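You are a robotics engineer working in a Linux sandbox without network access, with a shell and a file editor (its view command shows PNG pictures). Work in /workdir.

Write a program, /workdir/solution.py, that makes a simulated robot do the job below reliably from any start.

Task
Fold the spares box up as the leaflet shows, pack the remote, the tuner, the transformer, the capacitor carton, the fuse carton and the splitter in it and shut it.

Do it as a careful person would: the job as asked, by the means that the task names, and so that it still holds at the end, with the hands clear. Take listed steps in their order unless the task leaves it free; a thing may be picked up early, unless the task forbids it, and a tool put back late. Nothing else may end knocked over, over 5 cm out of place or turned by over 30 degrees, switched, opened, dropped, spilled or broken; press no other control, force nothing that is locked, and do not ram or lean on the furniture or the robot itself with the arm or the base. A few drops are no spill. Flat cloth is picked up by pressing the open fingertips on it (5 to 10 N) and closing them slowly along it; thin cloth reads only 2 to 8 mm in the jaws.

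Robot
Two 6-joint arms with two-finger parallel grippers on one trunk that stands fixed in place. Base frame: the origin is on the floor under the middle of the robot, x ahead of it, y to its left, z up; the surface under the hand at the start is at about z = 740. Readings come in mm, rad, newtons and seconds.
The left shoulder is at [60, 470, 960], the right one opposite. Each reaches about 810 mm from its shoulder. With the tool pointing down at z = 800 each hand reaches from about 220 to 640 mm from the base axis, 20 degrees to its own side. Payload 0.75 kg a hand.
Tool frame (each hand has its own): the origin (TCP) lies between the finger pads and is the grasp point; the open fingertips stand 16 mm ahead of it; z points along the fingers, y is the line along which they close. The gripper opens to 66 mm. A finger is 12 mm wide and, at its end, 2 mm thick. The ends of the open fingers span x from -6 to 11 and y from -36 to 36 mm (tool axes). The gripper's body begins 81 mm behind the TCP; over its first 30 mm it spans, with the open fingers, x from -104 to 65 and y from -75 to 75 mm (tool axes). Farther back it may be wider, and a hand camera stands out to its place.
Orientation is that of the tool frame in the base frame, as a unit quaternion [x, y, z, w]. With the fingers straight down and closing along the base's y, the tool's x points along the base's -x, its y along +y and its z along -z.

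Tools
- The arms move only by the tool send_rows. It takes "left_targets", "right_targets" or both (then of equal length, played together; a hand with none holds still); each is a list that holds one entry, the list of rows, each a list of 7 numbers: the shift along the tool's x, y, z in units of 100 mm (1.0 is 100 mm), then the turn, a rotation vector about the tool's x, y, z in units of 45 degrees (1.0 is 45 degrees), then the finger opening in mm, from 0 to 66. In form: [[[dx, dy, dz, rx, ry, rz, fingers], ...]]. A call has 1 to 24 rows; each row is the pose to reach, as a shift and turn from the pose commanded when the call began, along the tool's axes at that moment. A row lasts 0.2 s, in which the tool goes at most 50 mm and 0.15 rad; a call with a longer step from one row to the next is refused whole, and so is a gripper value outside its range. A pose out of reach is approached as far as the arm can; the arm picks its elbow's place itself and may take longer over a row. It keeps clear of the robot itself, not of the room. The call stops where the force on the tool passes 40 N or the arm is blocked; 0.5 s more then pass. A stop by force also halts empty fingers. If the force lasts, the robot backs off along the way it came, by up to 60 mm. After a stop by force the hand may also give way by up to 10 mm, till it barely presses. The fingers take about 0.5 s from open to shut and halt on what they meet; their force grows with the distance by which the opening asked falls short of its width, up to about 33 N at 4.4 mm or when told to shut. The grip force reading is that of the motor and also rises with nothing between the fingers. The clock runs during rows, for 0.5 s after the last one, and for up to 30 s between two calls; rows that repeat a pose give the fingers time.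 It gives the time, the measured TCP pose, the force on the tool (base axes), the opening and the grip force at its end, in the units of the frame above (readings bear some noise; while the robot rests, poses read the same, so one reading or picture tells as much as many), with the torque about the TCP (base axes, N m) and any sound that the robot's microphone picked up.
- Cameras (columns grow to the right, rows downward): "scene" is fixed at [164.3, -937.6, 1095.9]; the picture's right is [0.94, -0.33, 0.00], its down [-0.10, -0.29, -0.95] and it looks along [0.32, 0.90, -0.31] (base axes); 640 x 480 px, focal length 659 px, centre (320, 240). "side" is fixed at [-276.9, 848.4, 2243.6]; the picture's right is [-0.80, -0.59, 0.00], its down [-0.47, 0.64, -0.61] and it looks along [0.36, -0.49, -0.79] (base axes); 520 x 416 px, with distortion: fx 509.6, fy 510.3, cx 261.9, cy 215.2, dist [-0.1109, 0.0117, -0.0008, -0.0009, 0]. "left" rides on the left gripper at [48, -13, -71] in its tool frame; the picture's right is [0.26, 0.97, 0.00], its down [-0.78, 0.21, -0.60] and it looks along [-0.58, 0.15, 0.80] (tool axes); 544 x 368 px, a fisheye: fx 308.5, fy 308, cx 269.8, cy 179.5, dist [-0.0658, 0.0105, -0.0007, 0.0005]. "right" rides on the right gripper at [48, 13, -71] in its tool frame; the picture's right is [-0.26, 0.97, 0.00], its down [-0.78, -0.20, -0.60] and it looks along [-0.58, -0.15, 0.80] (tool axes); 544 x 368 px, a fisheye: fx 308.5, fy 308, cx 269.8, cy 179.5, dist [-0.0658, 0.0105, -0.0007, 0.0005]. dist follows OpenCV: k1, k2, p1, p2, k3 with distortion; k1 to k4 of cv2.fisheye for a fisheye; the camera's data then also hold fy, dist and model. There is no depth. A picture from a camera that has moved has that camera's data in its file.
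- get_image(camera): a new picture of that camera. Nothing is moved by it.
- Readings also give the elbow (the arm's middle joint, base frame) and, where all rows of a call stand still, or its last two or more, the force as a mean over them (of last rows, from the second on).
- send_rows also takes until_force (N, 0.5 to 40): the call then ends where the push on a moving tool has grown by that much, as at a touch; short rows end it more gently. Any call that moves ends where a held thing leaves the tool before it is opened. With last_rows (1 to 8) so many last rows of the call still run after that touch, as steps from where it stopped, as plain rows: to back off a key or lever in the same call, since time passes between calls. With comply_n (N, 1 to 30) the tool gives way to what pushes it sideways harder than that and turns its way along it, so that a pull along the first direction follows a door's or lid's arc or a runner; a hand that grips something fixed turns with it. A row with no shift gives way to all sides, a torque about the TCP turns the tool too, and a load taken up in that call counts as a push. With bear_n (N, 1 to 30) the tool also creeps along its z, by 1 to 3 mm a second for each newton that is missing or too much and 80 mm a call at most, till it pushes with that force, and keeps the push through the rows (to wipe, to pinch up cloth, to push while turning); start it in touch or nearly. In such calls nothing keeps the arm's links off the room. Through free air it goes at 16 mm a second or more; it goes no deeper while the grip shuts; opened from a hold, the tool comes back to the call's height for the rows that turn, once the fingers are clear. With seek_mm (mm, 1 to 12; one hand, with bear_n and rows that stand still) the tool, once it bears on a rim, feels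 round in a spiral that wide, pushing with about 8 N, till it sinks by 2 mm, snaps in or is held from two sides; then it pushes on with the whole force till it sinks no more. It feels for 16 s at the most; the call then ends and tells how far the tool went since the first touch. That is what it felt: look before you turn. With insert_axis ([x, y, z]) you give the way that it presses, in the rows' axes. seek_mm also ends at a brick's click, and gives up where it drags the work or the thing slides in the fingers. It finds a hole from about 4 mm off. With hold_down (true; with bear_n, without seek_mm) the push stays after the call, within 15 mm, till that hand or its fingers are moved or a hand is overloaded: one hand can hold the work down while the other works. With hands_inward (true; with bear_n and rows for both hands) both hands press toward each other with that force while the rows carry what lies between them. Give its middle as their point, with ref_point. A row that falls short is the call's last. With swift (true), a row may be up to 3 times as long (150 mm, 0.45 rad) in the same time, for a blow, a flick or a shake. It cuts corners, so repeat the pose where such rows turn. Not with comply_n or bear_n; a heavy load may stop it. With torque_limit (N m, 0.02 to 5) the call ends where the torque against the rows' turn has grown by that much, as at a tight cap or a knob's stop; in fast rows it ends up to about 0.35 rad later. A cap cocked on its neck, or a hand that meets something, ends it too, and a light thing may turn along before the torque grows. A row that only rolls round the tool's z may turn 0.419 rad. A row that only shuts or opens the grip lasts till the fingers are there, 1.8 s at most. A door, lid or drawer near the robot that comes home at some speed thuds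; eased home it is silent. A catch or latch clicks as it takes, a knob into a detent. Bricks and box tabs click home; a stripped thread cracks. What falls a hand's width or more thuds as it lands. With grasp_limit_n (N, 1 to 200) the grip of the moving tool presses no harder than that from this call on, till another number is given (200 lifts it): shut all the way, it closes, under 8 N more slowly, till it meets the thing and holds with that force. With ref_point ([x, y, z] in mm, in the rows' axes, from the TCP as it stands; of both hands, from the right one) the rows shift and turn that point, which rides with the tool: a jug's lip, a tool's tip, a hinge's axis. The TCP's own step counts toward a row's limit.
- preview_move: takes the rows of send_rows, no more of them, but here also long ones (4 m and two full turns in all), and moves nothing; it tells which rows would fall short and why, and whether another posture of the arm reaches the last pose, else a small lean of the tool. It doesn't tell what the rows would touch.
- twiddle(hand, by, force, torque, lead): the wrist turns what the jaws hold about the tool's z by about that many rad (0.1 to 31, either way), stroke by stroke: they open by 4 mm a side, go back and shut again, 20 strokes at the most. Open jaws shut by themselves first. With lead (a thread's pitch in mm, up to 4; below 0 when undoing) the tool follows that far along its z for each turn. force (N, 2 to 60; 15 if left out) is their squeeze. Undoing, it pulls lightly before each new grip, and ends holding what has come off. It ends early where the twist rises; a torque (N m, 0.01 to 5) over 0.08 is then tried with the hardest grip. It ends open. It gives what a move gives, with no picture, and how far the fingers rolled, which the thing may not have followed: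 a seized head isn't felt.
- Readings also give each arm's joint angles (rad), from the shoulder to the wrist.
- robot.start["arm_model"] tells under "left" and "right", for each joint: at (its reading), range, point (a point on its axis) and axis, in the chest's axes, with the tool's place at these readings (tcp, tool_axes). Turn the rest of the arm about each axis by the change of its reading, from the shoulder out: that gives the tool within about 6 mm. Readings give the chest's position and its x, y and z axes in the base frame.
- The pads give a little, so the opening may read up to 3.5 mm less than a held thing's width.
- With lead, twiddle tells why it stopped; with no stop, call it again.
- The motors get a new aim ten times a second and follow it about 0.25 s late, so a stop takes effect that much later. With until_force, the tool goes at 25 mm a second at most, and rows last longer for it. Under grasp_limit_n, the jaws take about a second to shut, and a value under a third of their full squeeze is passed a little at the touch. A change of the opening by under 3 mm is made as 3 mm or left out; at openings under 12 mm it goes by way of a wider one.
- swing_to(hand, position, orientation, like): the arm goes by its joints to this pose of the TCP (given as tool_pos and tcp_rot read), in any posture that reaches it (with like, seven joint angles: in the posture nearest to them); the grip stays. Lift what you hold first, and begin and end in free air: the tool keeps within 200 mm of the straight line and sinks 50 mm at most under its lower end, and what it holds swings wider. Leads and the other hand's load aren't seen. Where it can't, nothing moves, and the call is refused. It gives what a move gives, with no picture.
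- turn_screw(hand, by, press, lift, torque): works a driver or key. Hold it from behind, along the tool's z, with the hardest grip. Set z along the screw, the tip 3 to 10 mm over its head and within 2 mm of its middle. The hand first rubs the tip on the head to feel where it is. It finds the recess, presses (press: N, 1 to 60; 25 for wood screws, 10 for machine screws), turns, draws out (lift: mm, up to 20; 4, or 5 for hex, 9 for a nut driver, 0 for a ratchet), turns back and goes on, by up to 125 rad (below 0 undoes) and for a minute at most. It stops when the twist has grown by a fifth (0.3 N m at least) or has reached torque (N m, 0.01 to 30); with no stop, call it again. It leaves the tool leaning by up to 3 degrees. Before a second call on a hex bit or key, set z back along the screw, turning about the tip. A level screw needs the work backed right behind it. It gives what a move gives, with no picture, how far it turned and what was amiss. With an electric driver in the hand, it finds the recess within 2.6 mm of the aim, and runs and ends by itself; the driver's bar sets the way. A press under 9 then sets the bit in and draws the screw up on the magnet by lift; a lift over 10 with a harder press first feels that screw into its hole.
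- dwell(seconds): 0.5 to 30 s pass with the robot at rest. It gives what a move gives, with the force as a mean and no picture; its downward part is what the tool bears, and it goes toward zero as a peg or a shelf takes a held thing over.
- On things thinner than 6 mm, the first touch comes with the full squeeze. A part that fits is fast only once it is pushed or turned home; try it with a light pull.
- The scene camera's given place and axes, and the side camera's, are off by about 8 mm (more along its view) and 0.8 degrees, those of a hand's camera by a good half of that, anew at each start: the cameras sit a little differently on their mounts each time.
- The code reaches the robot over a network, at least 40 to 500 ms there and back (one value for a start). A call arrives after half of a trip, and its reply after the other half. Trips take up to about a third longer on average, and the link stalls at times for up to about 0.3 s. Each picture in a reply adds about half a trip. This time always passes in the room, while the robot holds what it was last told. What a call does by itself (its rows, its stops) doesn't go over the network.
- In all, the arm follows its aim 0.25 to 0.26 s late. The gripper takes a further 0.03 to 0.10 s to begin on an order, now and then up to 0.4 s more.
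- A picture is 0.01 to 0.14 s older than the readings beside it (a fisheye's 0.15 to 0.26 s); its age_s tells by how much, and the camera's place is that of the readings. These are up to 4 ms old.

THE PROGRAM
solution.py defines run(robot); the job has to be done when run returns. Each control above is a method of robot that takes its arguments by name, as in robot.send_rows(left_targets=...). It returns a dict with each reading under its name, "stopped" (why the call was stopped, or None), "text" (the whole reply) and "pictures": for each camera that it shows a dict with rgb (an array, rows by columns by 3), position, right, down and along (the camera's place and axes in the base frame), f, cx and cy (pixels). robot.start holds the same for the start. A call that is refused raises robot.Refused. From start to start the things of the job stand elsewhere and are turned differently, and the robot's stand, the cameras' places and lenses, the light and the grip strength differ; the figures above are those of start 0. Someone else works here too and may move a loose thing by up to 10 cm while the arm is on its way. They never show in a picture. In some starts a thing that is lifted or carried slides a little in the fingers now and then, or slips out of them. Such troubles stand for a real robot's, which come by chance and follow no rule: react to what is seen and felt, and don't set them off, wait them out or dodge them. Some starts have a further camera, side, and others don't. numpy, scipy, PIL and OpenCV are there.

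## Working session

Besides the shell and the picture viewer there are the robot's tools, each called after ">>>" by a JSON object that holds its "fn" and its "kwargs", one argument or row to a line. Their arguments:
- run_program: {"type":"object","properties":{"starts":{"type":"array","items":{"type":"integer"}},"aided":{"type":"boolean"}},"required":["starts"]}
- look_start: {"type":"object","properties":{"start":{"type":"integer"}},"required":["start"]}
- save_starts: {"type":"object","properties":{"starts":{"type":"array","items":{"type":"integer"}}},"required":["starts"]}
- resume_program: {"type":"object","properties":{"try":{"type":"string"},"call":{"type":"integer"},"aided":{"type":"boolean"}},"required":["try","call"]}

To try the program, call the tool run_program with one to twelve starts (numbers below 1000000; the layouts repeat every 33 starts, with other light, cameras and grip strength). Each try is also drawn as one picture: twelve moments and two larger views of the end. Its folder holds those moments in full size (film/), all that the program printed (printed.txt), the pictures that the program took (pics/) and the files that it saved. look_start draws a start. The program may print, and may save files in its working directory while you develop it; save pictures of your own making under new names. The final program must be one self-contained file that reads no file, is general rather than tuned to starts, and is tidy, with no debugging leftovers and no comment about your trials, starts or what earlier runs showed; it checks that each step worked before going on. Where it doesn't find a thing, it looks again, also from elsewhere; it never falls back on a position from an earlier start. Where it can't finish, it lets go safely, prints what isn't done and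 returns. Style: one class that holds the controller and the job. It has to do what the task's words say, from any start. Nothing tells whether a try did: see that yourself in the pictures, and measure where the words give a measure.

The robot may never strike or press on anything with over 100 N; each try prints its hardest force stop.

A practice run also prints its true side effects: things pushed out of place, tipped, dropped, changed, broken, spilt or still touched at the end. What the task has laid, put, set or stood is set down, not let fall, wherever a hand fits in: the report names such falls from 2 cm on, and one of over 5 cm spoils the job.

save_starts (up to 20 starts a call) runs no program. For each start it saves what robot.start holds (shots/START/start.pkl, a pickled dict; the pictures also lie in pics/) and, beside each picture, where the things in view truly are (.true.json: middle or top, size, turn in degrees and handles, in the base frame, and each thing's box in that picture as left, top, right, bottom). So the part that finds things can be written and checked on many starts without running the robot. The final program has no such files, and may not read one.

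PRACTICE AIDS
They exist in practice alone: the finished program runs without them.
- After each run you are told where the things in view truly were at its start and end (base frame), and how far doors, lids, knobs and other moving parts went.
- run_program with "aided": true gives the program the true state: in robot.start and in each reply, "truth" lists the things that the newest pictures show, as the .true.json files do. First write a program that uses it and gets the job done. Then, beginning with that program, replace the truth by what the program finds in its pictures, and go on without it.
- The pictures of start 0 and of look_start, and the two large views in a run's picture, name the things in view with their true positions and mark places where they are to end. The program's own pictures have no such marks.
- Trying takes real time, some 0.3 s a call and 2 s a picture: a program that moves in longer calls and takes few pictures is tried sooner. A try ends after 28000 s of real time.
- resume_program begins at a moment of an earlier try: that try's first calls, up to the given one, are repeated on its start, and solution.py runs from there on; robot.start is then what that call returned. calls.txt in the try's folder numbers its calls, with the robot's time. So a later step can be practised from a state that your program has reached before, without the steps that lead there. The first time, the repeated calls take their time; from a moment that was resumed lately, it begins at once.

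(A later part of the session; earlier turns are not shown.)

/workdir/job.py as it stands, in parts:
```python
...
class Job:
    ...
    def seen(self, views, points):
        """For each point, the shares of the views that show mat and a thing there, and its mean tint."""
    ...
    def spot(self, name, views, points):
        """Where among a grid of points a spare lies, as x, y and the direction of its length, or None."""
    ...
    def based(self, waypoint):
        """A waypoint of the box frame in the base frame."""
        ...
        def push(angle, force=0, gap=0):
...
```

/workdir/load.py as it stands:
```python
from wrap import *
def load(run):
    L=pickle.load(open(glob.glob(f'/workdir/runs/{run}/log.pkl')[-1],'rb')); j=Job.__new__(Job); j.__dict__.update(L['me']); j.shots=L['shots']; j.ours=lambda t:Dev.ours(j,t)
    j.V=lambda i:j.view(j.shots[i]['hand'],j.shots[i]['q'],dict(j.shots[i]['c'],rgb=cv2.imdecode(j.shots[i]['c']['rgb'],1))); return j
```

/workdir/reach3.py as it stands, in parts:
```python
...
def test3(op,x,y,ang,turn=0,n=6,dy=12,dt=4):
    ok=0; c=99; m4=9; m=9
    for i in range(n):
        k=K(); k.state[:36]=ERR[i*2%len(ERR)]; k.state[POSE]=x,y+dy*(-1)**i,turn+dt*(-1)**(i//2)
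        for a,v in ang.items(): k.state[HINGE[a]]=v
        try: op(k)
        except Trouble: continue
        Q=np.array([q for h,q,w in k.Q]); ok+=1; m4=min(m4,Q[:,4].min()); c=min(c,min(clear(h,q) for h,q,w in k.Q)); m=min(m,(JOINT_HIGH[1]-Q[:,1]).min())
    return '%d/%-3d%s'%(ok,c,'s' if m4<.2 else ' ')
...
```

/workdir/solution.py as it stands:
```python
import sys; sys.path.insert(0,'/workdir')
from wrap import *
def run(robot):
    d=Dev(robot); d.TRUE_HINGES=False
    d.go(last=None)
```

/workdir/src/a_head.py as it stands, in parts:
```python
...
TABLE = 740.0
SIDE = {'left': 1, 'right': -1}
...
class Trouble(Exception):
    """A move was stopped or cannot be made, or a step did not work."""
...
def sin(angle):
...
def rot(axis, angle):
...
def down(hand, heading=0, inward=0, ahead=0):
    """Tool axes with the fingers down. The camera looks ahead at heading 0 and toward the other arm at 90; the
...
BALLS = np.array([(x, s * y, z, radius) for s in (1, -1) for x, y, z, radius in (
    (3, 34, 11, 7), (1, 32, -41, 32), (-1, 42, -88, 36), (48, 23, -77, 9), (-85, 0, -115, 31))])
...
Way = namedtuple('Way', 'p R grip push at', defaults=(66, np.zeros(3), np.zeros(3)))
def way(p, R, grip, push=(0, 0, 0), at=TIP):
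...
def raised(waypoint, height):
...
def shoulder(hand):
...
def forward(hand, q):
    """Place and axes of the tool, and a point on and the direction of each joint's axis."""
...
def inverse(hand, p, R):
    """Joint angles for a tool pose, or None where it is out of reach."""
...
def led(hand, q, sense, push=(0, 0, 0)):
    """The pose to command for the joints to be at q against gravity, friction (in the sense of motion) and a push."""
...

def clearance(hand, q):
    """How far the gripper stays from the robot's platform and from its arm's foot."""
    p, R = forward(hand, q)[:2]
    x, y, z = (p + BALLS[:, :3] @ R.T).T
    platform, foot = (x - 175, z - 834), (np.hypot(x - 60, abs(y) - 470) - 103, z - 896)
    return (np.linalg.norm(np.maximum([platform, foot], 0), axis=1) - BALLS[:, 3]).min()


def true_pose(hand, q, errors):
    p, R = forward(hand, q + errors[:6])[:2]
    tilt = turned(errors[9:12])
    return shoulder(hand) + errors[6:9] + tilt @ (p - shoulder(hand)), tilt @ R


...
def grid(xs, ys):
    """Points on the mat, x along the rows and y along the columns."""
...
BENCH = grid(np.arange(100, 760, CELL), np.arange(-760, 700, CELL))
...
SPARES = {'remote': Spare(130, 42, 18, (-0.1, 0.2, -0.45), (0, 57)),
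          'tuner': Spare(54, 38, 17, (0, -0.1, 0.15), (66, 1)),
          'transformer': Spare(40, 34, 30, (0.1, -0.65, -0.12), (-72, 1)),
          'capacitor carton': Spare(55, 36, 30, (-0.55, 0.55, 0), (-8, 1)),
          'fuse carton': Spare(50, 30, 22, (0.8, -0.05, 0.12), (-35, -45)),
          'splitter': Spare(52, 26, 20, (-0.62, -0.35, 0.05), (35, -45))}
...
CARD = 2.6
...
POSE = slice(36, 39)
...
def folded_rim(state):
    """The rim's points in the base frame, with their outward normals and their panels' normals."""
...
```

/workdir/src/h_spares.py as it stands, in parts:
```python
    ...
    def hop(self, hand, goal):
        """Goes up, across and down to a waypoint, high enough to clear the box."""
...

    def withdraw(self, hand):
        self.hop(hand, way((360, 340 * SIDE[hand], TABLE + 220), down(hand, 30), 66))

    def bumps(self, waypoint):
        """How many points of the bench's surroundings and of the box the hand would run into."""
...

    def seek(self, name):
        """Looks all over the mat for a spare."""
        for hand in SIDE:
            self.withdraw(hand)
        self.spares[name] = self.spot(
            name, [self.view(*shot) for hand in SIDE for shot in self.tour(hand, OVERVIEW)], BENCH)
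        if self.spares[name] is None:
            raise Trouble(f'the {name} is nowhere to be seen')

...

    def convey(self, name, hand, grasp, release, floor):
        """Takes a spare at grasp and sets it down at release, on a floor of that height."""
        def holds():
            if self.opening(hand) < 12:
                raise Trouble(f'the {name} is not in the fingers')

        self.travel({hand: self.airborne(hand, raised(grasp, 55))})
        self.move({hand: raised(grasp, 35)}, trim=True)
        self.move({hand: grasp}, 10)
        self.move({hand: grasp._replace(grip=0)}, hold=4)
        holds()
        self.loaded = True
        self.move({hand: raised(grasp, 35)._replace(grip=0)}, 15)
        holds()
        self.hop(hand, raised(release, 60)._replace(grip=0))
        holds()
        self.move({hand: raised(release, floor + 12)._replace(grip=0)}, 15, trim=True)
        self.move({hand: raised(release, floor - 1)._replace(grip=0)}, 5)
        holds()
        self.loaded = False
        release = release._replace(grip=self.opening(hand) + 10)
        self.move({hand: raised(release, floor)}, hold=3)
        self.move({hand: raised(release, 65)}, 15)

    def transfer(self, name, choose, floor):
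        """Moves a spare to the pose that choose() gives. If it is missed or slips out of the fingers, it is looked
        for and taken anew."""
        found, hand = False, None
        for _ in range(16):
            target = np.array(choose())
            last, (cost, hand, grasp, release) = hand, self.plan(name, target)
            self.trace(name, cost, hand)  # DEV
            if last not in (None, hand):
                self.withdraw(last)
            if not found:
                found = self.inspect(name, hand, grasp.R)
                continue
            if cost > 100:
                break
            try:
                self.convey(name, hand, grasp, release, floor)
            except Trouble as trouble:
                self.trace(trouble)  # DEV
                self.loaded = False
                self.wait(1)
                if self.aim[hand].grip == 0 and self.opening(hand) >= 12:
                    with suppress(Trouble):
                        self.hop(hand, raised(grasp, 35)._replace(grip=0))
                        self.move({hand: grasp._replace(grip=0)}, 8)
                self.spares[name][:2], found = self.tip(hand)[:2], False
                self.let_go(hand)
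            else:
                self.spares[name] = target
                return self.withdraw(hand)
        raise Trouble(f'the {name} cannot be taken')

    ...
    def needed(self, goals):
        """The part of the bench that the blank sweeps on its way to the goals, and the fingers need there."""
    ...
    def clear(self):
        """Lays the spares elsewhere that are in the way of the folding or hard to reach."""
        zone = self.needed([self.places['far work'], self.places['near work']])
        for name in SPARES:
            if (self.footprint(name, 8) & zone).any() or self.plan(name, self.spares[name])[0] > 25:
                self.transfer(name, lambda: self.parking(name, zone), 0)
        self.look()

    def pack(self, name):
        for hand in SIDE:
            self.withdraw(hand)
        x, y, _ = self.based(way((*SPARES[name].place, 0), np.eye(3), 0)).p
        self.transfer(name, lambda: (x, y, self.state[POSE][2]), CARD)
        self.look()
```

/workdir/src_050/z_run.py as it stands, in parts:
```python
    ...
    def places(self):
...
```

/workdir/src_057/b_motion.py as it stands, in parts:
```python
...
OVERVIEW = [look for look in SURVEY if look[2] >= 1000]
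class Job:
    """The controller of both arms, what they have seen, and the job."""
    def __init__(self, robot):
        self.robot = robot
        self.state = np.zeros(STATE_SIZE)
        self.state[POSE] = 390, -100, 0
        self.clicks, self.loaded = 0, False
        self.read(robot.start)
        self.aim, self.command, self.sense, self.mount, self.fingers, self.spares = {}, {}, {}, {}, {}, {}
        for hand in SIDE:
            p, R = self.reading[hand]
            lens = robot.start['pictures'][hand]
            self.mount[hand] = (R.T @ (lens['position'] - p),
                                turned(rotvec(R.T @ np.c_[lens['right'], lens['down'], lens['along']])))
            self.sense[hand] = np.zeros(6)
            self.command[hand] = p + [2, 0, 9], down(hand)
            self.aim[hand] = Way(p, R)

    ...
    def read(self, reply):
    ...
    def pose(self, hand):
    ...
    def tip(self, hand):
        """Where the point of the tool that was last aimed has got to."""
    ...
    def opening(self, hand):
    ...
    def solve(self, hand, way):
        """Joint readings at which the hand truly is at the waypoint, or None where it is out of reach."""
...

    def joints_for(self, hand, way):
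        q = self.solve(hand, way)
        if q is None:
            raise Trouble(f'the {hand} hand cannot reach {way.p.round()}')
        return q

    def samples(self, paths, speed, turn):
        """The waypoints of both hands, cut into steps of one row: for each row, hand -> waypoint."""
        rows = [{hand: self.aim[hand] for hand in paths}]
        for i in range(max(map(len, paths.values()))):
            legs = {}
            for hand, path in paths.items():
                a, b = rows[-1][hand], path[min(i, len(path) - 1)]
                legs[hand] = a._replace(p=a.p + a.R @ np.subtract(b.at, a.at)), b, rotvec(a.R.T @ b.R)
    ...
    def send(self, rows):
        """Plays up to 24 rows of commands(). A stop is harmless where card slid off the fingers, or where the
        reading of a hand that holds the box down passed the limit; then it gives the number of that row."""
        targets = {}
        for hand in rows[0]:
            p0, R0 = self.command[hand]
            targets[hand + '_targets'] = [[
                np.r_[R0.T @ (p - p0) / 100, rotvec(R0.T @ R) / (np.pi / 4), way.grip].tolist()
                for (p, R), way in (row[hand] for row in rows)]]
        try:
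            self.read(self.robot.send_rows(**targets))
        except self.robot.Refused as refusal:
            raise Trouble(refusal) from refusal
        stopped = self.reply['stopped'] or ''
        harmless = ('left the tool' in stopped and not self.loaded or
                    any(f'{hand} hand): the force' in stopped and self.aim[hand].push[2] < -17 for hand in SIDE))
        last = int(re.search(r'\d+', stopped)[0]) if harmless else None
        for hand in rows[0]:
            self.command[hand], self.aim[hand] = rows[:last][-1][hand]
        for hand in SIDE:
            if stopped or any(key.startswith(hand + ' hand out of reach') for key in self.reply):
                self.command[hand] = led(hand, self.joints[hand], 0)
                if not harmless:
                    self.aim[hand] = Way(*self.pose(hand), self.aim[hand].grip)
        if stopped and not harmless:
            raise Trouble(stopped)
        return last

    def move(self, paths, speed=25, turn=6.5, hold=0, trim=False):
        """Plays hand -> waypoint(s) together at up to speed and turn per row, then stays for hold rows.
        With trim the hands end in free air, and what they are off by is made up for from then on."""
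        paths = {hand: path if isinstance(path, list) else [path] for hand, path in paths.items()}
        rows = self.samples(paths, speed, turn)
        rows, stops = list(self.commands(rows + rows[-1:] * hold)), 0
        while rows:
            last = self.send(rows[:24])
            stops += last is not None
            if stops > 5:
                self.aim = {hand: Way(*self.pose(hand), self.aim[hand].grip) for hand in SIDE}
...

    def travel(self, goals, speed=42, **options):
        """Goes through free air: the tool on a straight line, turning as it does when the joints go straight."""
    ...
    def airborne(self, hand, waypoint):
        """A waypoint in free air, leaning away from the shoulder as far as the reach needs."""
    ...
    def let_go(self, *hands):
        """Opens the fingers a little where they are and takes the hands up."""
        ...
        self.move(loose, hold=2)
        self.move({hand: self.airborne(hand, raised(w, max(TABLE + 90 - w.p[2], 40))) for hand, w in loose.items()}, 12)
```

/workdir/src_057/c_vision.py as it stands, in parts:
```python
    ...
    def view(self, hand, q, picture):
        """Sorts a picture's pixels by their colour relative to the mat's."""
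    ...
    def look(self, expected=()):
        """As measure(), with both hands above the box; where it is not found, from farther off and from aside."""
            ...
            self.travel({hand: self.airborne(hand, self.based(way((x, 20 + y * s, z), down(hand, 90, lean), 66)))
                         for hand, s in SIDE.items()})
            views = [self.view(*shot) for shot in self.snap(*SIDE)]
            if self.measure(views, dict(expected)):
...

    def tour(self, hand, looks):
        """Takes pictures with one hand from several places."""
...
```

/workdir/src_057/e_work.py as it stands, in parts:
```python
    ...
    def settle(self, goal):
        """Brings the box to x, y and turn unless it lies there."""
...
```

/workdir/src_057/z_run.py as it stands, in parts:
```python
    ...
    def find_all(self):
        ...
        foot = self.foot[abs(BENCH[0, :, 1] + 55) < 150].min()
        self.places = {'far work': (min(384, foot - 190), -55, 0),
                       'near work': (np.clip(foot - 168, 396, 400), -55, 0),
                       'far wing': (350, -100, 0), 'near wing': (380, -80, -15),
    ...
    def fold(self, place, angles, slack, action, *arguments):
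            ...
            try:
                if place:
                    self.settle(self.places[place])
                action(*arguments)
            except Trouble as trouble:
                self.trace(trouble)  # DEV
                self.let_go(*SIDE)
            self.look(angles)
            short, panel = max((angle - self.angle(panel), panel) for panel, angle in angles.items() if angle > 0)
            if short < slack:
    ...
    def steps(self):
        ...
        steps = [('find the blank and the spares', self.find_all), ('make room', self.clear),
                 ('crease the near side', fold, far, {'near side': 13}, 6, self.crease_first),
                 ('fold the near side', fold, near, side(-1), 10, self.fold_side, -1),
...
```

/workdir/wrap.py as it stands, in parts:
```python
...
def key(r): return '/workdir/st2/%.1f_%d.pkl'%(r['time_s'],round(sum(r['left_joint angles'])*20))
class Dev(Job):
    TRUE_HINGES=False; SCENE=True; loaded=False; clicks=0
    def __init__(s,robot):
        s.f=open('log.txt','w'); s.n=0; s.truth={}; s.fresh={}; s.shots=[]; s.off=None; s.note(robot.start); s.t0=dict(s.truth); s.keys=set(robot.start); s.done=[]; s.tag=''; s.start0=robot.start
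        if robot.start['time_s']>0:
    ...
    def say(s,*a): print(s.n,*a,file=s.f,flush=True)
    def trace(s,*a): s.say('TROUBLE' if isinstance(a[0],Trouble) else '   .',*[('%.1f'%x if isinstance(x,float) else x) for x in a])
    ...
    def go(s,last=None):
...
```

```bash
cd /workdir && ls; ./lg 057_start8 | grep -E "!!|TROUBLE" | cut -c1-300; ./lg 057_start31 | grep -E "!!|TROUBLE" | cut -c1-300; cat dry2.py dry3.py; cat lg
```

```text
__pycache__
build
cal0.py
cal1.pkl
cal1.py
cal2.py
cal3.pkl
cal3.py
cal4.py
cam.py
cams.pkl
chk.py
col.py
collect44.py
crop.py
dP.npy
dP4.npy
design.py
dev.py
dev2.py
dry.py
dry2.py
dry3.py
dryrun.py
err.npy
fing.py
fit0.py
job.py
kin.py
kp0.py
lag0.py
lag1.py
lag2.py
lag3.py
lay.py
leaf.py
leaf2.py
lf
lg
load.py
load45.py
lq
ls_
mask_left.npy
mask_right.npy
mont.py
ops.py
ops2.py
ov.py
parts.py
pics
plat.py
qerr.py
reach.py
reach2.py
reach3.py
runs
sc.py
scan.pkl
shots
sol_dev.py
solution.py
src
src_050
src_052
src_057
st
st2
start0
t18.py
t27.py
t_cal.py
t_cl.py
t_col.py
t_grasp.py
t_it.py
t_it2.py
t_leaf.py
t_map.py
t_map2.py
t_meas.py
t_pack.py
t_pack2.py
t_pack3.py
t_pl.py
t_plan.py
t_prev.py
t_prev2.py
t_prev3.py
t_prev4.py
t_prev5.py
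t_prev6.py
t_pw.py
t_r.py
t_scan.py
t_scan2.py
t_seq.py
t_show.py
t_spot.py
t_spot2.py
t_vis.py
top.py
v
wing1.py
wrap.py
97 !! left hand out of reach, approached as far as the arm can: row 3 (row 3: the arm would meet the robot's body; short by 8.0 mm and 0.017 rad)
99 !! left hand out of reach, approached as far as the arm can: row 1 (row 1: the arm would meet the robot's body; short by 42.0 mm and 0.07 rad)
101 !! left hand out of reach, approached as far as the arm can: row 1 (row 1: the arm would meet the robot's body; short by 33.0 mm and 0.052 rad)
103 !! left hand out of reach, approached as far as the arm can: row 1 (row 1: the arm would meet the robot's body; short by 6.0 mm and 0.017 rad)
109 !! stopped in row 6 (right hand): the force on the tool passed its limit at 40 N (the readings are from after the stop); the commanded pose is now the measured one stopped in row 6 (righ
109 TROUBLE stopped in row 6 (right hand): the force on the tool passed its limit at 40 N (the readings are from after the stop); the commanded pose is now the measured one
187 !! stopped in row 11 (left hand): the held thing left the tool; the commanded pose is now the measured one stopped in row 11 (left hand): the held thing left the tool; the commanded pose
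382 !! heard: click, click
467 !! stopped in row 10 (left hand): the held thing left the tool; the commanded pose is now the measured one stopped in row 10 (left hand): the held thing left the tool; the commanded pose
516 !! stopped in row 10 (left hand): the held thing left the tool; the commanded pose is now the measured one stopped in row 10 (left hand): the held thing left the tool; the commanded pose
336 !! heard: click, click
421 !! stopped in row 13 (left hand): the held thing left the tool; the commanded pose is now the measured one stopped in row 13 (left hand): the held thing left the tool; the commanded pose
470 !! stopped in row 16 (left hand): the held thing left the tool; the commanded pose is now the measured one stopped in row 16 (left hand): the held thing left the tool; the commanded pose
655 !! right hand out of reach, approached as far as the arm can: row 2 (row 2: the arm would meet the robot's body; short by 12.0 mm and 0.0 rad)
656 !! right hand out of reach, approached as far as the arm can: row 1 (row 1: the arm would meet the robot's body; short by 16.0 mm and 0.017 rad)
656 TROUBLE the splitter is not in the fingers
664 !! right hand out of reach, approached as far as the arm can: row 18 (row 18: the arm would meet the robot's body; short by 4.0 mm and 0.157 rad)
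664 TROUBLE row 1 steps farther than a row can; nothing moved
674 !! right hand out of reach, approached as far as the arm can: row 3 (row 3: the arm would meet the robot's body; short by 7.0 mm and 0.0 rad)
675 !! right hand out of reach, approached as far as the arm can: row 1 (row 1: the arm would meet the robot's body; short by 17.0 mm and 0.017 rad)
675 TROUBLE the splitter is not in the fingers
684 !! right hand out of reach, approached as far as the arm can: row 18 (row 18: the arm would meet the robot's body; short by 2.0 mm and 0.105 rad)
684 TROUBLE row 1 steps farther than a row can; nothing moved
694 !! right hand out of reach, approached as far as the arm can: row 2 (row 2: the arm would meet the robot's body; short by 8.0 mm and 0.0 rad)
695 !! right hand out of reach, approached as far as the arm can: row 1 (row 1: the arm would meet the robot's body; short by 14.0 mm and 0.017 rad)
695 TROUBLE the splitter is not in the fingers
703 !! right hand out of reach, approached as far as the arm can: row 18 (row 18: the arm would meet the robot's body; short by 2.0 mm and 0.087 rad)
703 TROUBLE row 1 steps farther than a row can; nothing moved
# whole job with a perfect fake robot, from logged surveys: dry2.py run ...
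from load import *
from dryrun import Fake
import os; os.chdir('/tmp')
class D(Dev):
    def measure(s,views,expected):
        for n in expected: s.state[HINGE[n]]=expected[n]
        s.share=1; return True
    def spot(s,name,*a): return s.true.pop(name) if name in s.true and a[1] is not BENCH else s.spares[name]
    def view(s,*a): pass
    def snap(s,*h): return []
    def look(s,e=()): return Job.look(s,e)
    def scene(s): return {}
    def save(s): pass
    def survey(s): return s.VV
    def calibrate(s,v): s.share=1; return True
    def chart(s,v): pass
class F(Fake):
    def send_rows(s,**k):
        r=super().send_rows(**k); r['left_opening']=r['right_opening']=30; r['heard']='click, click'; return r
for run in sys.argv[1:]:
    j=load(run); n=int(run.split('start')[1]); V=[j.V(i) for i in range(18)]; j.state=j.shots[18]['state'].copy(); j.chart(V); j.spares={k:j.spot(k,V,BENCH) for k in SPARES}
    f=F(n); d=D(f); d.VV=V; d.true={k:j.ours(j.t0[k])+[0,0,90*(k=='remote')] for k in SPARES if k in j.t0}
    for k in 'state near left right foot free obstacles spares'.split(): setattr(d,k,getattr(j,k))
    d.aim={h:Way(*d.pose(h)) for h in SIDE}; d.go()
    L=open('log.txt').read().split('\n')
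    print(n,'t=%d'%f.t,'calls',d.n,'q4 %.2f'%min(x[4][4] for x in f.trace),[l for l in L if re.search('FAIL|Error|File|TROUB',l)],'costs',*['%s%s%s'%m for m in dict.fromkeys(re.findall(r'\. ([a-z]{3})[a-z ]* (\d+)\.\d (\w)','\n'.join(L)))])
# min clearance per step in dry runs: dry3.py run ...
src=open('/workdir/dry2.py').read().split('for run in sys.argv')[0]; exec(src)
import collections
M=collections.defaultdict(dict)
class D3(D):
    def send(s,rows):
        for row in rows:
            for h,((p,R),w) in row.items():
                q=inverse(h,p,R); c=clearance(h,q); k=(s.tag,h); M[k][n]=min(M[k].get(n,99),c)
        return super().send(rows)
for run in sys.argv[1:]:
    j=load(run); n=int(run.split('start')[1]); V=[j.V(i) for i in range(18)]; j.state=j.shots[18]['state'].copy(); j.chart(V); j.spares={k:j.spot(k,V,BENCH) for k in SPARES}
    f=F(n); d=D3(f); d.VV=V; d.true={k:j.ours(j.t0[k])+[0,0,90*(k=='remote')] for k in SPARES if k in j.t0}
    for k in 'state near left right foot free obstacles spares'.split(): setattr(d,k,getattr(j,k))
    d.aim={h:Way(*d.pose(h)) for h in SIDE}; d.go()
    L=open('log.txt').read().split('\n'); print(n,[l for l in L if re.search('FAIL|Error|File|TROUB',l)])
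for k,v in M.items():
    if min(v.values())<22: print('%-26s %s'%k,*['%3d'%x for x in v.values()])
#!/bin/bash
d=runs/$1; [ -z "$1" ] && d=$(ls -d runs/* | tail -1); cut -c1-${W:-190} $d/log.txt | sed -E 's/ [a-zW]+=-?0(\.[0-9])?\b//g' | sed 's/\[ */[/g; s/  */ /g; s/\.0,/,/g'
```

```bash
cd /workdir && python - <<'EOF'
import re
def sub(f,a,b,n=1):
    s=open(f).read(); assert s.count(a)>=1,(f,a); open(f,'w').write(s.replace(a,b) if n==0 else s.replace(a,b,n))
A='src/a_head.py';B='src/b_motion.py';C='src/c_vision.py';H='src/h_spares.py';Zf='src/z_run.py'
sub(A,'''def clearance(hand, q):
    """How far the gripper stays from the robot's platform and from its arm's foot."""
    p, R = forward(hand, q)[:2]
''','''def clearance(hand, q, push=(0, 0, 0)):
    """How far the gripper, as it is commanded, stays from the robot's platform and from its arm's foot."""
    p, R = led(hand, q, 0, push)
''')
sub(A,'''def true_pose(''','''def bumps(waypoint, points):
    """How many of the points the hand would run into."""
    x, y, z = ((points - waypoint.p) @ waypoint.R + waypoint.at).T
    back, y = 16 - z, abs(y)
    fingers = ((back > 0) & (back < 97) & (abs(x - 4 - 0.07 * back) < 9 + 0.28 * back)
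               & (y < waypoint.grip / 2 + 5 + 0.42 * back))
    rail = (back > 92) & (abs(x) < 38) & (y < 80)
    cameras = (back > np.where(x > 0, 70, 92)) & (x > -110) & (x < 70) & (y < 40)
    return ((fingers | rail | cameras) & (back < 300)).sum()


def true_pose(''')
sub(B,"self.clicks, self.loaded = 0, False","self.clicks, self.loaded, self.margin = 0, False, 8")
sub(B,'''    def joints_for(self, hand, way):
        q = self.solve(hand, way)
        if q is None:
            raise Trouble(f'the {hand} hand cannot reach {way.p.round()}')
        return q
''','''    def joints_for(self, hand, way):
        """As solve(), with the hand leaning away from the robot's body as far as the margin needs."""
        q = self.solve(hand, way)
        if q is None:
            raise Trouble(f'the {hand} hand cannot reach {way.p.round()}')
        for lean in range(1, 15):
            room = clearance(hand, q, way.push)
            leaning = self.solve(hand, way._replace(R=rot(Y, lean) @ way.R)) if room < self.margin else None
            if leaning is None or clearance(hand, leaning, way.push) < room:
                break
            q = leaning
        return q
''')
s=open(B).read(); i=s.index("        stopped = self.reply['stopped'] or ''"); j=s.index("    def move(")
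s=s[:i]+'''        stopped = self.reply['stopped'] or ''
        short = {hand: f'the {hand} hand is out of reach in {row}' for hand in SIDE
                 for key, row in self.reply.items() if key.startswith(hand + ' hand out of reach')}
        reason = stopped or ' and '.join(short.values())
        harmless = ('left the tool' in stopped and not self.loaded or
                    any(f'{hand} hand): the force' in stopped and self.aim[hand].push[2] < -17 for hand in SIDE))
        last = next(map(int, re.findall(r'row (\\d+)', reason)), None)
        self.margin += 3 * len(short)
        for hand in rows[0]:
            self.command[hand], self.aim[hand] = rows[:last][-1][hand]
        for hand in SIDE if stopped else short:
            self.command[hand] = led(hand, self.joints[hand], 0)
            if not harmless:
                self.aim[hand] = Way(*self.pose(hand), self.aim[hand].grip)
        if reason and not harmless:
            raise Trouble(reason)
        return last

'''+s[j:]
open(B,'w').write(s)
sub(B,'''        self.move({hand: self.airborne(hand, raised(w, max(TABLE + 90 - w.p[2], 40))) for hand, w in loose.items()}, 12)
''','''        self.move({hand: self.airborne(hand, raised(w, max(TABLE + 90 - w.p[2], 40))) for hand, w in loose.items()},
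                  12, trim=True)
''')
sub(C,'''                         for hand, s in SIDE.items()})
            views''','''                         for hand, s in SIDE.items()}, trim=True)
            views''')
EOF
grep -n "out of reach" -r runs/05*/log.txt | cut -c1-220 | awk -F: '{print $1}' | sort | uniq -c; ./lg 057_start15 | awk '/KEPT fold the flap/,/KEPT pack the tuner/' | cut -c1-120
```

```text
      1 runs/050_start18/log.txt
      1 runs/050_start8/log.txt
     24 runs/052_start18/log.txt
      9 runs/057_start31/log.txt
      4 runs/057_start8/log.txt
550 KEPT fold the flap t=922
551 m l (-25,229,294) e(0,0,4) g66
552 m l (-19,372,221) e(-3,-1,1) g66
553 m r (-26,-193,289) e(-2,-3,-1) g65
554 m r (-8,-307,220) e(-2,0,0) g65
554 . remote 1.4 left
555 m l (-19,372,221) e(-3,-1,1) g66
556 m l (-54,365,205) e(-1,0,2) g66
557 m l (-55,364,152) e(-2,-1,2) g66
559 SEEN remote (346,332,0) err (2,1,89) True
559 . remote 1.4 left
560 m l (-32,362,61) e(-2,-3,2) g66
561 m l (-31,363,41) e(-1,-2,2) g66
562 m l (-31,367,4) e(-1,2,0) g66
563 m l (-31,367,3) e(-1,2,-1) g41
564 m l (-29,366,39) e(1,1,0) g41
565 m l (-28,366,201) e(2,1,-2) g41
566 m l (3,58,203) e(3,1,0) g41
567 m l (2,59,63) e(2,2,-1) g41
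568 m l (3,58,18) e(3,1,0) g41
569 m l (0,58,6) e(0,1,1) g41
570 m l (0,57,5) e(0,0,-1) g51
571 m l (0,56,68) e(0,-1,-1) g51
572 m l (1,56,200) e(1,-1,-3) g51
573 m l (-16,374,217) e(0,0,-3) g66
574 m l (-24,231,289) e(1,1,-1) g66 r (-26,-192,289) e(-1,-2,-1) g65
577 LOOK pack the remote 0.72 (371,-33,-1) err [0. -0.5 -0.6] Wt=80/85
578 KEPT pack the remote t=965
579 m l (-24,230,289) e(1,1,-1) g66
580 m l (-17,371,218) e(-1,-2,-2) g66
581 m r (-26,-191,290) e(-1,0,0) g65
582 m r (-8,-308,220) e(-2,-1,0) g65
582 . tuner 2.6 right
583 m r (-8,-308,220) e(-2,-1,0) g65
585 m r (1,-458,149) e(-1,-2,-1) g65
587 SEEN tuner (356,-508,51) err (1,2,-2) True
587 . tuner 1.9 right
589 m r (-10,-476,58) e(-2,0,-1) g59
590 m r (-10,-476,39) e(-2,-1,0) g59
591 m r (-7,-476,4) e(0,-1,0) g59
592 m r (-8,-476,3) e(0,-1,-1) g37
593 m r (-7,-476,37) e(1,-1,-2) g37
594 m r (-7,-476,83) e(1,-1,-2) g37
595 m r (67,0,84) e(1,-1,-1) g37
596 m r (66,2,63) e(0,1,-1) g37
597 m r (68,1,19) e(2,0,0) g37
598 m r (67,1,7) e(1,0,1) g37
599 m r (65,-1,5) e(-1,-2,-2) g46
600 m r (66,0,71) e(0,-1,2) g46
601 m r (67,1,88) e(1,0,3) g46
602 m r (-6,-309,219) e(0,-1,-1) g66
603 m l (-25,231,288) e(0,1,-2) g66 r (-25,-192,288) e(0,-2,-2) g66
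606 LOOK pack the tuner 0.73 (371,-34,-1) err [-0.2 -1.4 -0.7] Wt=80/85
607 KEPT pack the tuner t=1017
```

```bash
cd /workdir && python - <<'EOF'
import re
def sub(f,a,b,n=1):
    s=open(f).read(); assert s.count(a)>=1,(f,a); open(f,'w').write(s.replace(a,b) if n==0 else s.replace(a,b,n))
A='src/a_head.py';B='src/b_motion.py';C='src/c_vision.py';H='src/h_spares.py';Zf='src/z_run.py'
s=open(H).read(); i=s.index("    def bumps("); j=s.index("    def seek(")
s=s[:i]+'''    def top(self, name, pose, share=1):
        """Points all over a spare's top at pose, or over that share of its length and width."""
        spare = SPARES[name]
        points = grid(*(np.linspace(-size, size, size // 6) * share / 2 for size in spare[:2])).reshape(-1, 3)
        return points @ rot(Z, pose[2]).T + [*pose[:2], spare.height]

    def holding(self, hand, pose, pitch, grip, obstacles):
        """The cost and waypoint of the best way to have the jaws round a spare at pose, pitched along its length.
        Out of reach, the cost is over 1000."""
        options = [(np.linalg.norm(pose[:2] - shoulder(hand)[:2]) + 1000, way((*pose[:2], TABLE), down(hand), grip))]
        for roll, flip in product(range(-18, 19, 6), (0, 180)):
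            R = rot(Z, pose[2] + flip) @ rot(X, roll) @ rot(Y, pitch) @ down(hand)
            waypoint = way((*pose[:2], TABLE + 4 + (grip * abs(sin(roll)) + 10 * abs(sin(pitch))) / 2), R, grip)
            q = self.solve(hand, waypoint)
            if q is not None and q[1] < 1.15 and q[2] > 0.5 and q[4] > 0.25 and abs(q[5]) < 2.8:
                cramped = bumps(waypoint, obstacles) + 4 * max(self.margin + 5 - clearance(hand, q), 0)
                options.append((cramped + abs(pitch) / 3 + abs(roll) + abs(q[5]), waypoint))
        return min(options, key=lambda option: option[0])

    def plan(self, name, target):
        """The cost, hand, grasp and release with which a spare is best moved to target."""
        options, spare = [], SPARES[name]
        fixed = np.vstack([self.obstacles, folded_rim(self.state)[0] - 15 * Z])
        crowded = np.vstack([fixed, *(self.top(other, self.spares[other]) for other in SPARES if other != name)])
        for across, width in ((0, spare.width), (90, spare.length))[:1 + (spare.length <= 56)]:
            for hand, pitch in product(SIDE, range(-40, 41, 10)):
                more, release = self.holding(hand, target + across * Z, pitch, width + 8, fixed)
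                for grip in (min(width + 22, 66), width + 10):
                    cost, grasp = self.holding(hand, self.spares[name] + across * Z, pitch, grip, crowded)
                    options.append((cost + more + across / 3 + (width + 22 - grip) / 2, hand, grasp, release))
        return min(options, key=lambda option: option[0])

'''+s[j:]
i=s.index("    def convey("); j=s.index("    def transfer(")
s=s[:i]+'''    def lower(self, hand, waypoint):
        """Comes down on a waypoint step by step, and gives it at the height where something holds the hand up."""
        self.move({hand: raised(waypoint, 38)}, 15, trim=True)
        for height in (25, 12, 0):
            self.move({hand: raised(waypoint, height)}, 7)
            lag = self.tip(hand)[2] - self.aim[hand].p[2]
            if lag > 6:
                return raised(waypoint, height + lag)
        return waypoint

    def convey(self, name, hand, grasp, release, floor):
        """Takes a spare at grasp and sets it down at release, on a floor of that height."""
        def holds():
            if self.opening(hand) < 12:
                raise Trouble(f'the {name} is not in the fingers')

        self.travel({hand: self.airborne(hand, raised(grasp, 60))})
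        self.move({hand: self.lower(hand, grasp)._replace(grip=0)}, hold=4)
        holds()
        self.loaded = True
        self.move({hand: raised(self.aim[hand], 35)}, 15)
        holds()
        self.hop(hand, raised(release, 60)._replace(grip=0))
        holds()
        release = self.lower(hand, raised(release, floor - 1)._replace(grip=0))
        holds()
        self.loaded = False
        self.move({hand: raised(release, 1)._replace(grip=min(self.opening(hand) + 10, 66))}, hold=3)
        self.move({hand: raised(self.aim[hand], 63)}, 15)

'''+s[j:]
s=s.replace('''                        self.hop(hand, raised(grasp, 35)._replace(grip=0))
                        self.move({hand: grasp._replace(grip=0)}, 8)
''','''                        self.hop(hand, raised(grasp, 60)._replace(grip=0))
                        self.lower(hand, grasp._replace(grip=0))
''')
i=s.index("    def pack(")
s=s[:i]+'''    def pack(self, name):
        """Lays a spare in its place in the tray, till a look shows that something covers the card there."""
        for _ in range(3):
            place = np.r_[self.based(way((*SPARES[name].place, 0), np.eye(3), 0)).p[:2], self.state[POSE][2]]
            self.attempt(self.transfer, name, lambda: place, CARD)
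            mat, thing, _ = self.seen(self.look(), self.top(name, place, 0.8) + CARD * Z)
            self.trace('covered', (mat + thing).mean())  # DEV
            if (mat + thing).mean() > 0.3:
                return
        raise Trouble(f'the {name} is not in the box')
'''
s=s.replace('''        found, hand = False, None
        for _ in range(16):''','''        found, hand = False, None
        self.withdraw(*SIDE)
        for _ in range(12):''')
s=s.replace('''    def withdraw(self, hand):
        self.hop(hand, way((360, 340 * SIDE[hand], TABLE + 220), down(hand, 30), 66))
''','''    def withdraw(self, *hands):
        for hand in hands:
            self.hop(hand, way((360, 340 * SIDE[hand], TABLE + 220), down(hand, 30), 66))
''')
s=s.replace('''        for hand in SIDE:
            self.withdraw(hand)
        self.spares[name] = self.spot(''','''        self.withdraw(*SIDE)
        self.spares[name] = self.spot(''')
open(H,'w').write(s)
EOF
sed -n '/def seek/,/def lower/p' src/h_spares.py
```

```text
    def seek(self, name):
        """Looks all over the mat for a spare."""
        self.withdraw(*SIDE)
        self.spares[name] = self.spot(
            name, [self.view(*shot) for hand in SIDE for shot in self.tour(hand, OVERVIEW)], BENCH)
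        if self.spares[name] is None:
            raise Trouble(f'the {name} is nowhere to be seen')

    def inspect(self, name, hand, R):
        """Looks closely for a spare round the place where it was last seen, and tells whether it still lies there."""
        x, y, _ = self.spares[name]
        above = way([x, y, TABLE + 150] + 25 * R[:, 0] * [1, 1, 0], R, 66, at=(0, 0, 0))
        self.hop(hand, self.airborne(hand, above))
        views = [self.view(*shot) for shot in self.snap(hand)]
        pose = self.spot(name, views, grid(*(centre + np.arange(-150, 151, 2) for centre in (x, y))))
        if pose is None:
            self.seek(name)
            return False
        self.spares[name] = pose
        return np.hypot(pose[0] - x, pose[1] - y) < 25

    def lower(self, hand, waypoint):
```

```bash
cd /workdir && python - <<'EOF'
import re
def sub(f,a,b,n=1):
    s=open(f).read(); assert s.count(a)>=1,(f,a); open(f,'w').write(s.replace(a,b) if n==0 else s.replace(a,b,n))
A='src/a_head.py';B='src/b_motion.py';C='src/c_vision.py';H='src/h_spares.py';Zf='src/z_run.py';E='src/e_work.py'
sub(H,'''        self.spares[name] = self.spot(
            name, [self.view(*shot) for hand in SIDE for shot in self.tour(hand, OVERVIEW)], BENCH)
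        if self.spares[name] is None:
            raise Trouble(f'the {name} is nowhere to be seen')
''','''        pose = self.spot(name, [self.view(*shot) for hand in SIDE for shot in self.tour(hand, OVERVIEW)], BENCH)
        if pose is None:
            raise Trouble(f'the {name} is nowhere to be seen')
        self.spares[name] = pose
''')
sub(H,'''            except Trouble as trouble:
                self.trace(trouble)  # DEV
''','''            except Trouble:
''')
sub(H,'''        self.withdraw(*SIDE)
        for _ in range(12):''','''        for _ in range(12):''')
sub(H,'''            if last not in (None, hand):
                self.withdraw(last)
''','''            if hand != last:
                self.withdraw(*SIDE)
''')
open(B,'a').write('''
    def attempt(self, action, *arguments):
        """Does an action and tells whether it ran to its end; if not, the hands let go."""
        try:
            action(*arguments)
        except Trouble:
            self.let_go(*SIDE)
            return False
        return True
''')
sub(Zf,'''            try:
                if place:
                    self.settle(self.places[place])
                action(*arguments)
            except Trouble as trouble:
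                self.trace(trouble)  # DEV
                self.let_go(*SIDE)
''','''            if place is None or self.attempt(self.settle, self.places[place]):
                self.attempt(action, *arguments)
''')
sub(Zf,'''        self.places = {'far work': (min(384, foot - 190), -55, 0),
''','''        self.places = {'first crease': (min(396, foot - 190), -55, 0), 'far work': (min(384, foot - 190), -55, 0),
''')
sub(Zf,"('crease the near side', fold, far,","('crease the near side', fold, 'first crease',")
sub(H,"zone = self.needed([self.places['far work'], self.places['near work']])","zone = self.needed([self.places[place] for place in ('first crease', 'near work', 'far work')])")
sub('wrap.py',"class Dev(Job):\n    TRUE_HINGES=False; SCENE=True; loaded=False; clicks=0\n    def __init__(s,robot):\n","""CUR=[None]
def _tr(s,*a): Exception.__init__(s,*a); CUR[0] and CUR[0].say('TROUBLE',*a)
Trouble.__init__=_tr
class Dev(Job):
    TRUE_HINGES=False; SCENE=True; loaded=False; clicks=0; margin=8
    def __init__(s,robot):
        CUR[0]=s
""")
sub('dry2.py',"    def look(s,e=()): return Job.look(s,e)\n","    def look(s,e=()): return Job.look(s,e)\n    def seen(s,v,p): return np.ones(2),np.ones(2),0\n")
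sub('dry3.py',"q=inverse(h,p,R); c=clearance(h,q)","c=clearance(h,inverse(h,p,R),'raw')")
EOF
cat >> dry3_pre.txt <<'EOF'
EOF
python - <<'EOF'
s=open('/workdir/dry3.py').read()
s=s.replace("c=clearance(h,inverse(h,p,R),'raw')","c=raw(p,R)").replace("class D3(D):","""def raw(p,R):
    x,y,z=(p+BALLS[:,:3]@R.T).T
    return (np.linalg.norm(np.maximum([(x-175,z-834),(np.hypot(x-60,abs(y)-470)-103,z-896)],0),axis=1)-BALLS[:,3]).min()
class D3(D):""")
open('/workdir/dry3.py','w').write(s)
EOF
rm dry3_pre.txt; ./build; python chk.py; time python dry2.py 057_start8 057_start31 057_start15
```

```text
undefined grip top
undefined force top
undefined self top
undefined pose top
undefined share top
undefined spare top
undefined points top
undefined attrs {'peek', 'trace'}
unused ['__init__']
long []
8 t=1129 calls 530 q4 0.32 [] costs rem1l tun2r tra2l cap12r cap14r fus2r fus1r spl1r
31 t=1169 calls 557 q4 0.34 [] costs rem0l spl28r spl20r rem1l tun1r tra1l cap1r fus1r fus3r spl0r
15 t=1212 calls 579 q4 0.35 [] costs rem1l tra0l fus13r tun2r tra1l cap1r fus1r spl1r
real	1m26.117s
user	1m25.590s
sys	0m0.473s
```

```bash
cd /workdir && sed -i 's/def top(self, name, pose, share=1)/def top_of(self, name, pose, share=1)/; s/self\.top(/self.top_of(/' src/h_spares.py && ./build && python chk.py && python dry3.py 057_start8 057_start31 057_start15 057_start18 057_start4
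```

```text
undefined grip top
undefined force top
undefined attrs {'trace', 'peek'}
unused ['__init__']
long []
8 []
31 []
15 []
18 []
4 []
make room                  right  99  11  10  99  99
crease the near side       left  21  26  25  22  33
fold the near side         left   4  17   6  16  15
crease the far side        left  18  33  23  29  38
crease the front wall      left  19  34  24  30  38
pack the tuner             right  99  99  99  17  99
pack the capacitor carton  right  14  99  99  99  99
```

```bash
cd /workdir && cp -r src src_058 && grep -v '# DEV' job.py > solution.py && python - <<'EOF'
import ast
s=open('/workdir/solution.py').read(); ast.parse(s); print(len(s.split('\n')), max(map(len,s.split('\n'))), 'trace' in s, 'peek' in s)
EOF
```

```text
1381 120 False False
```

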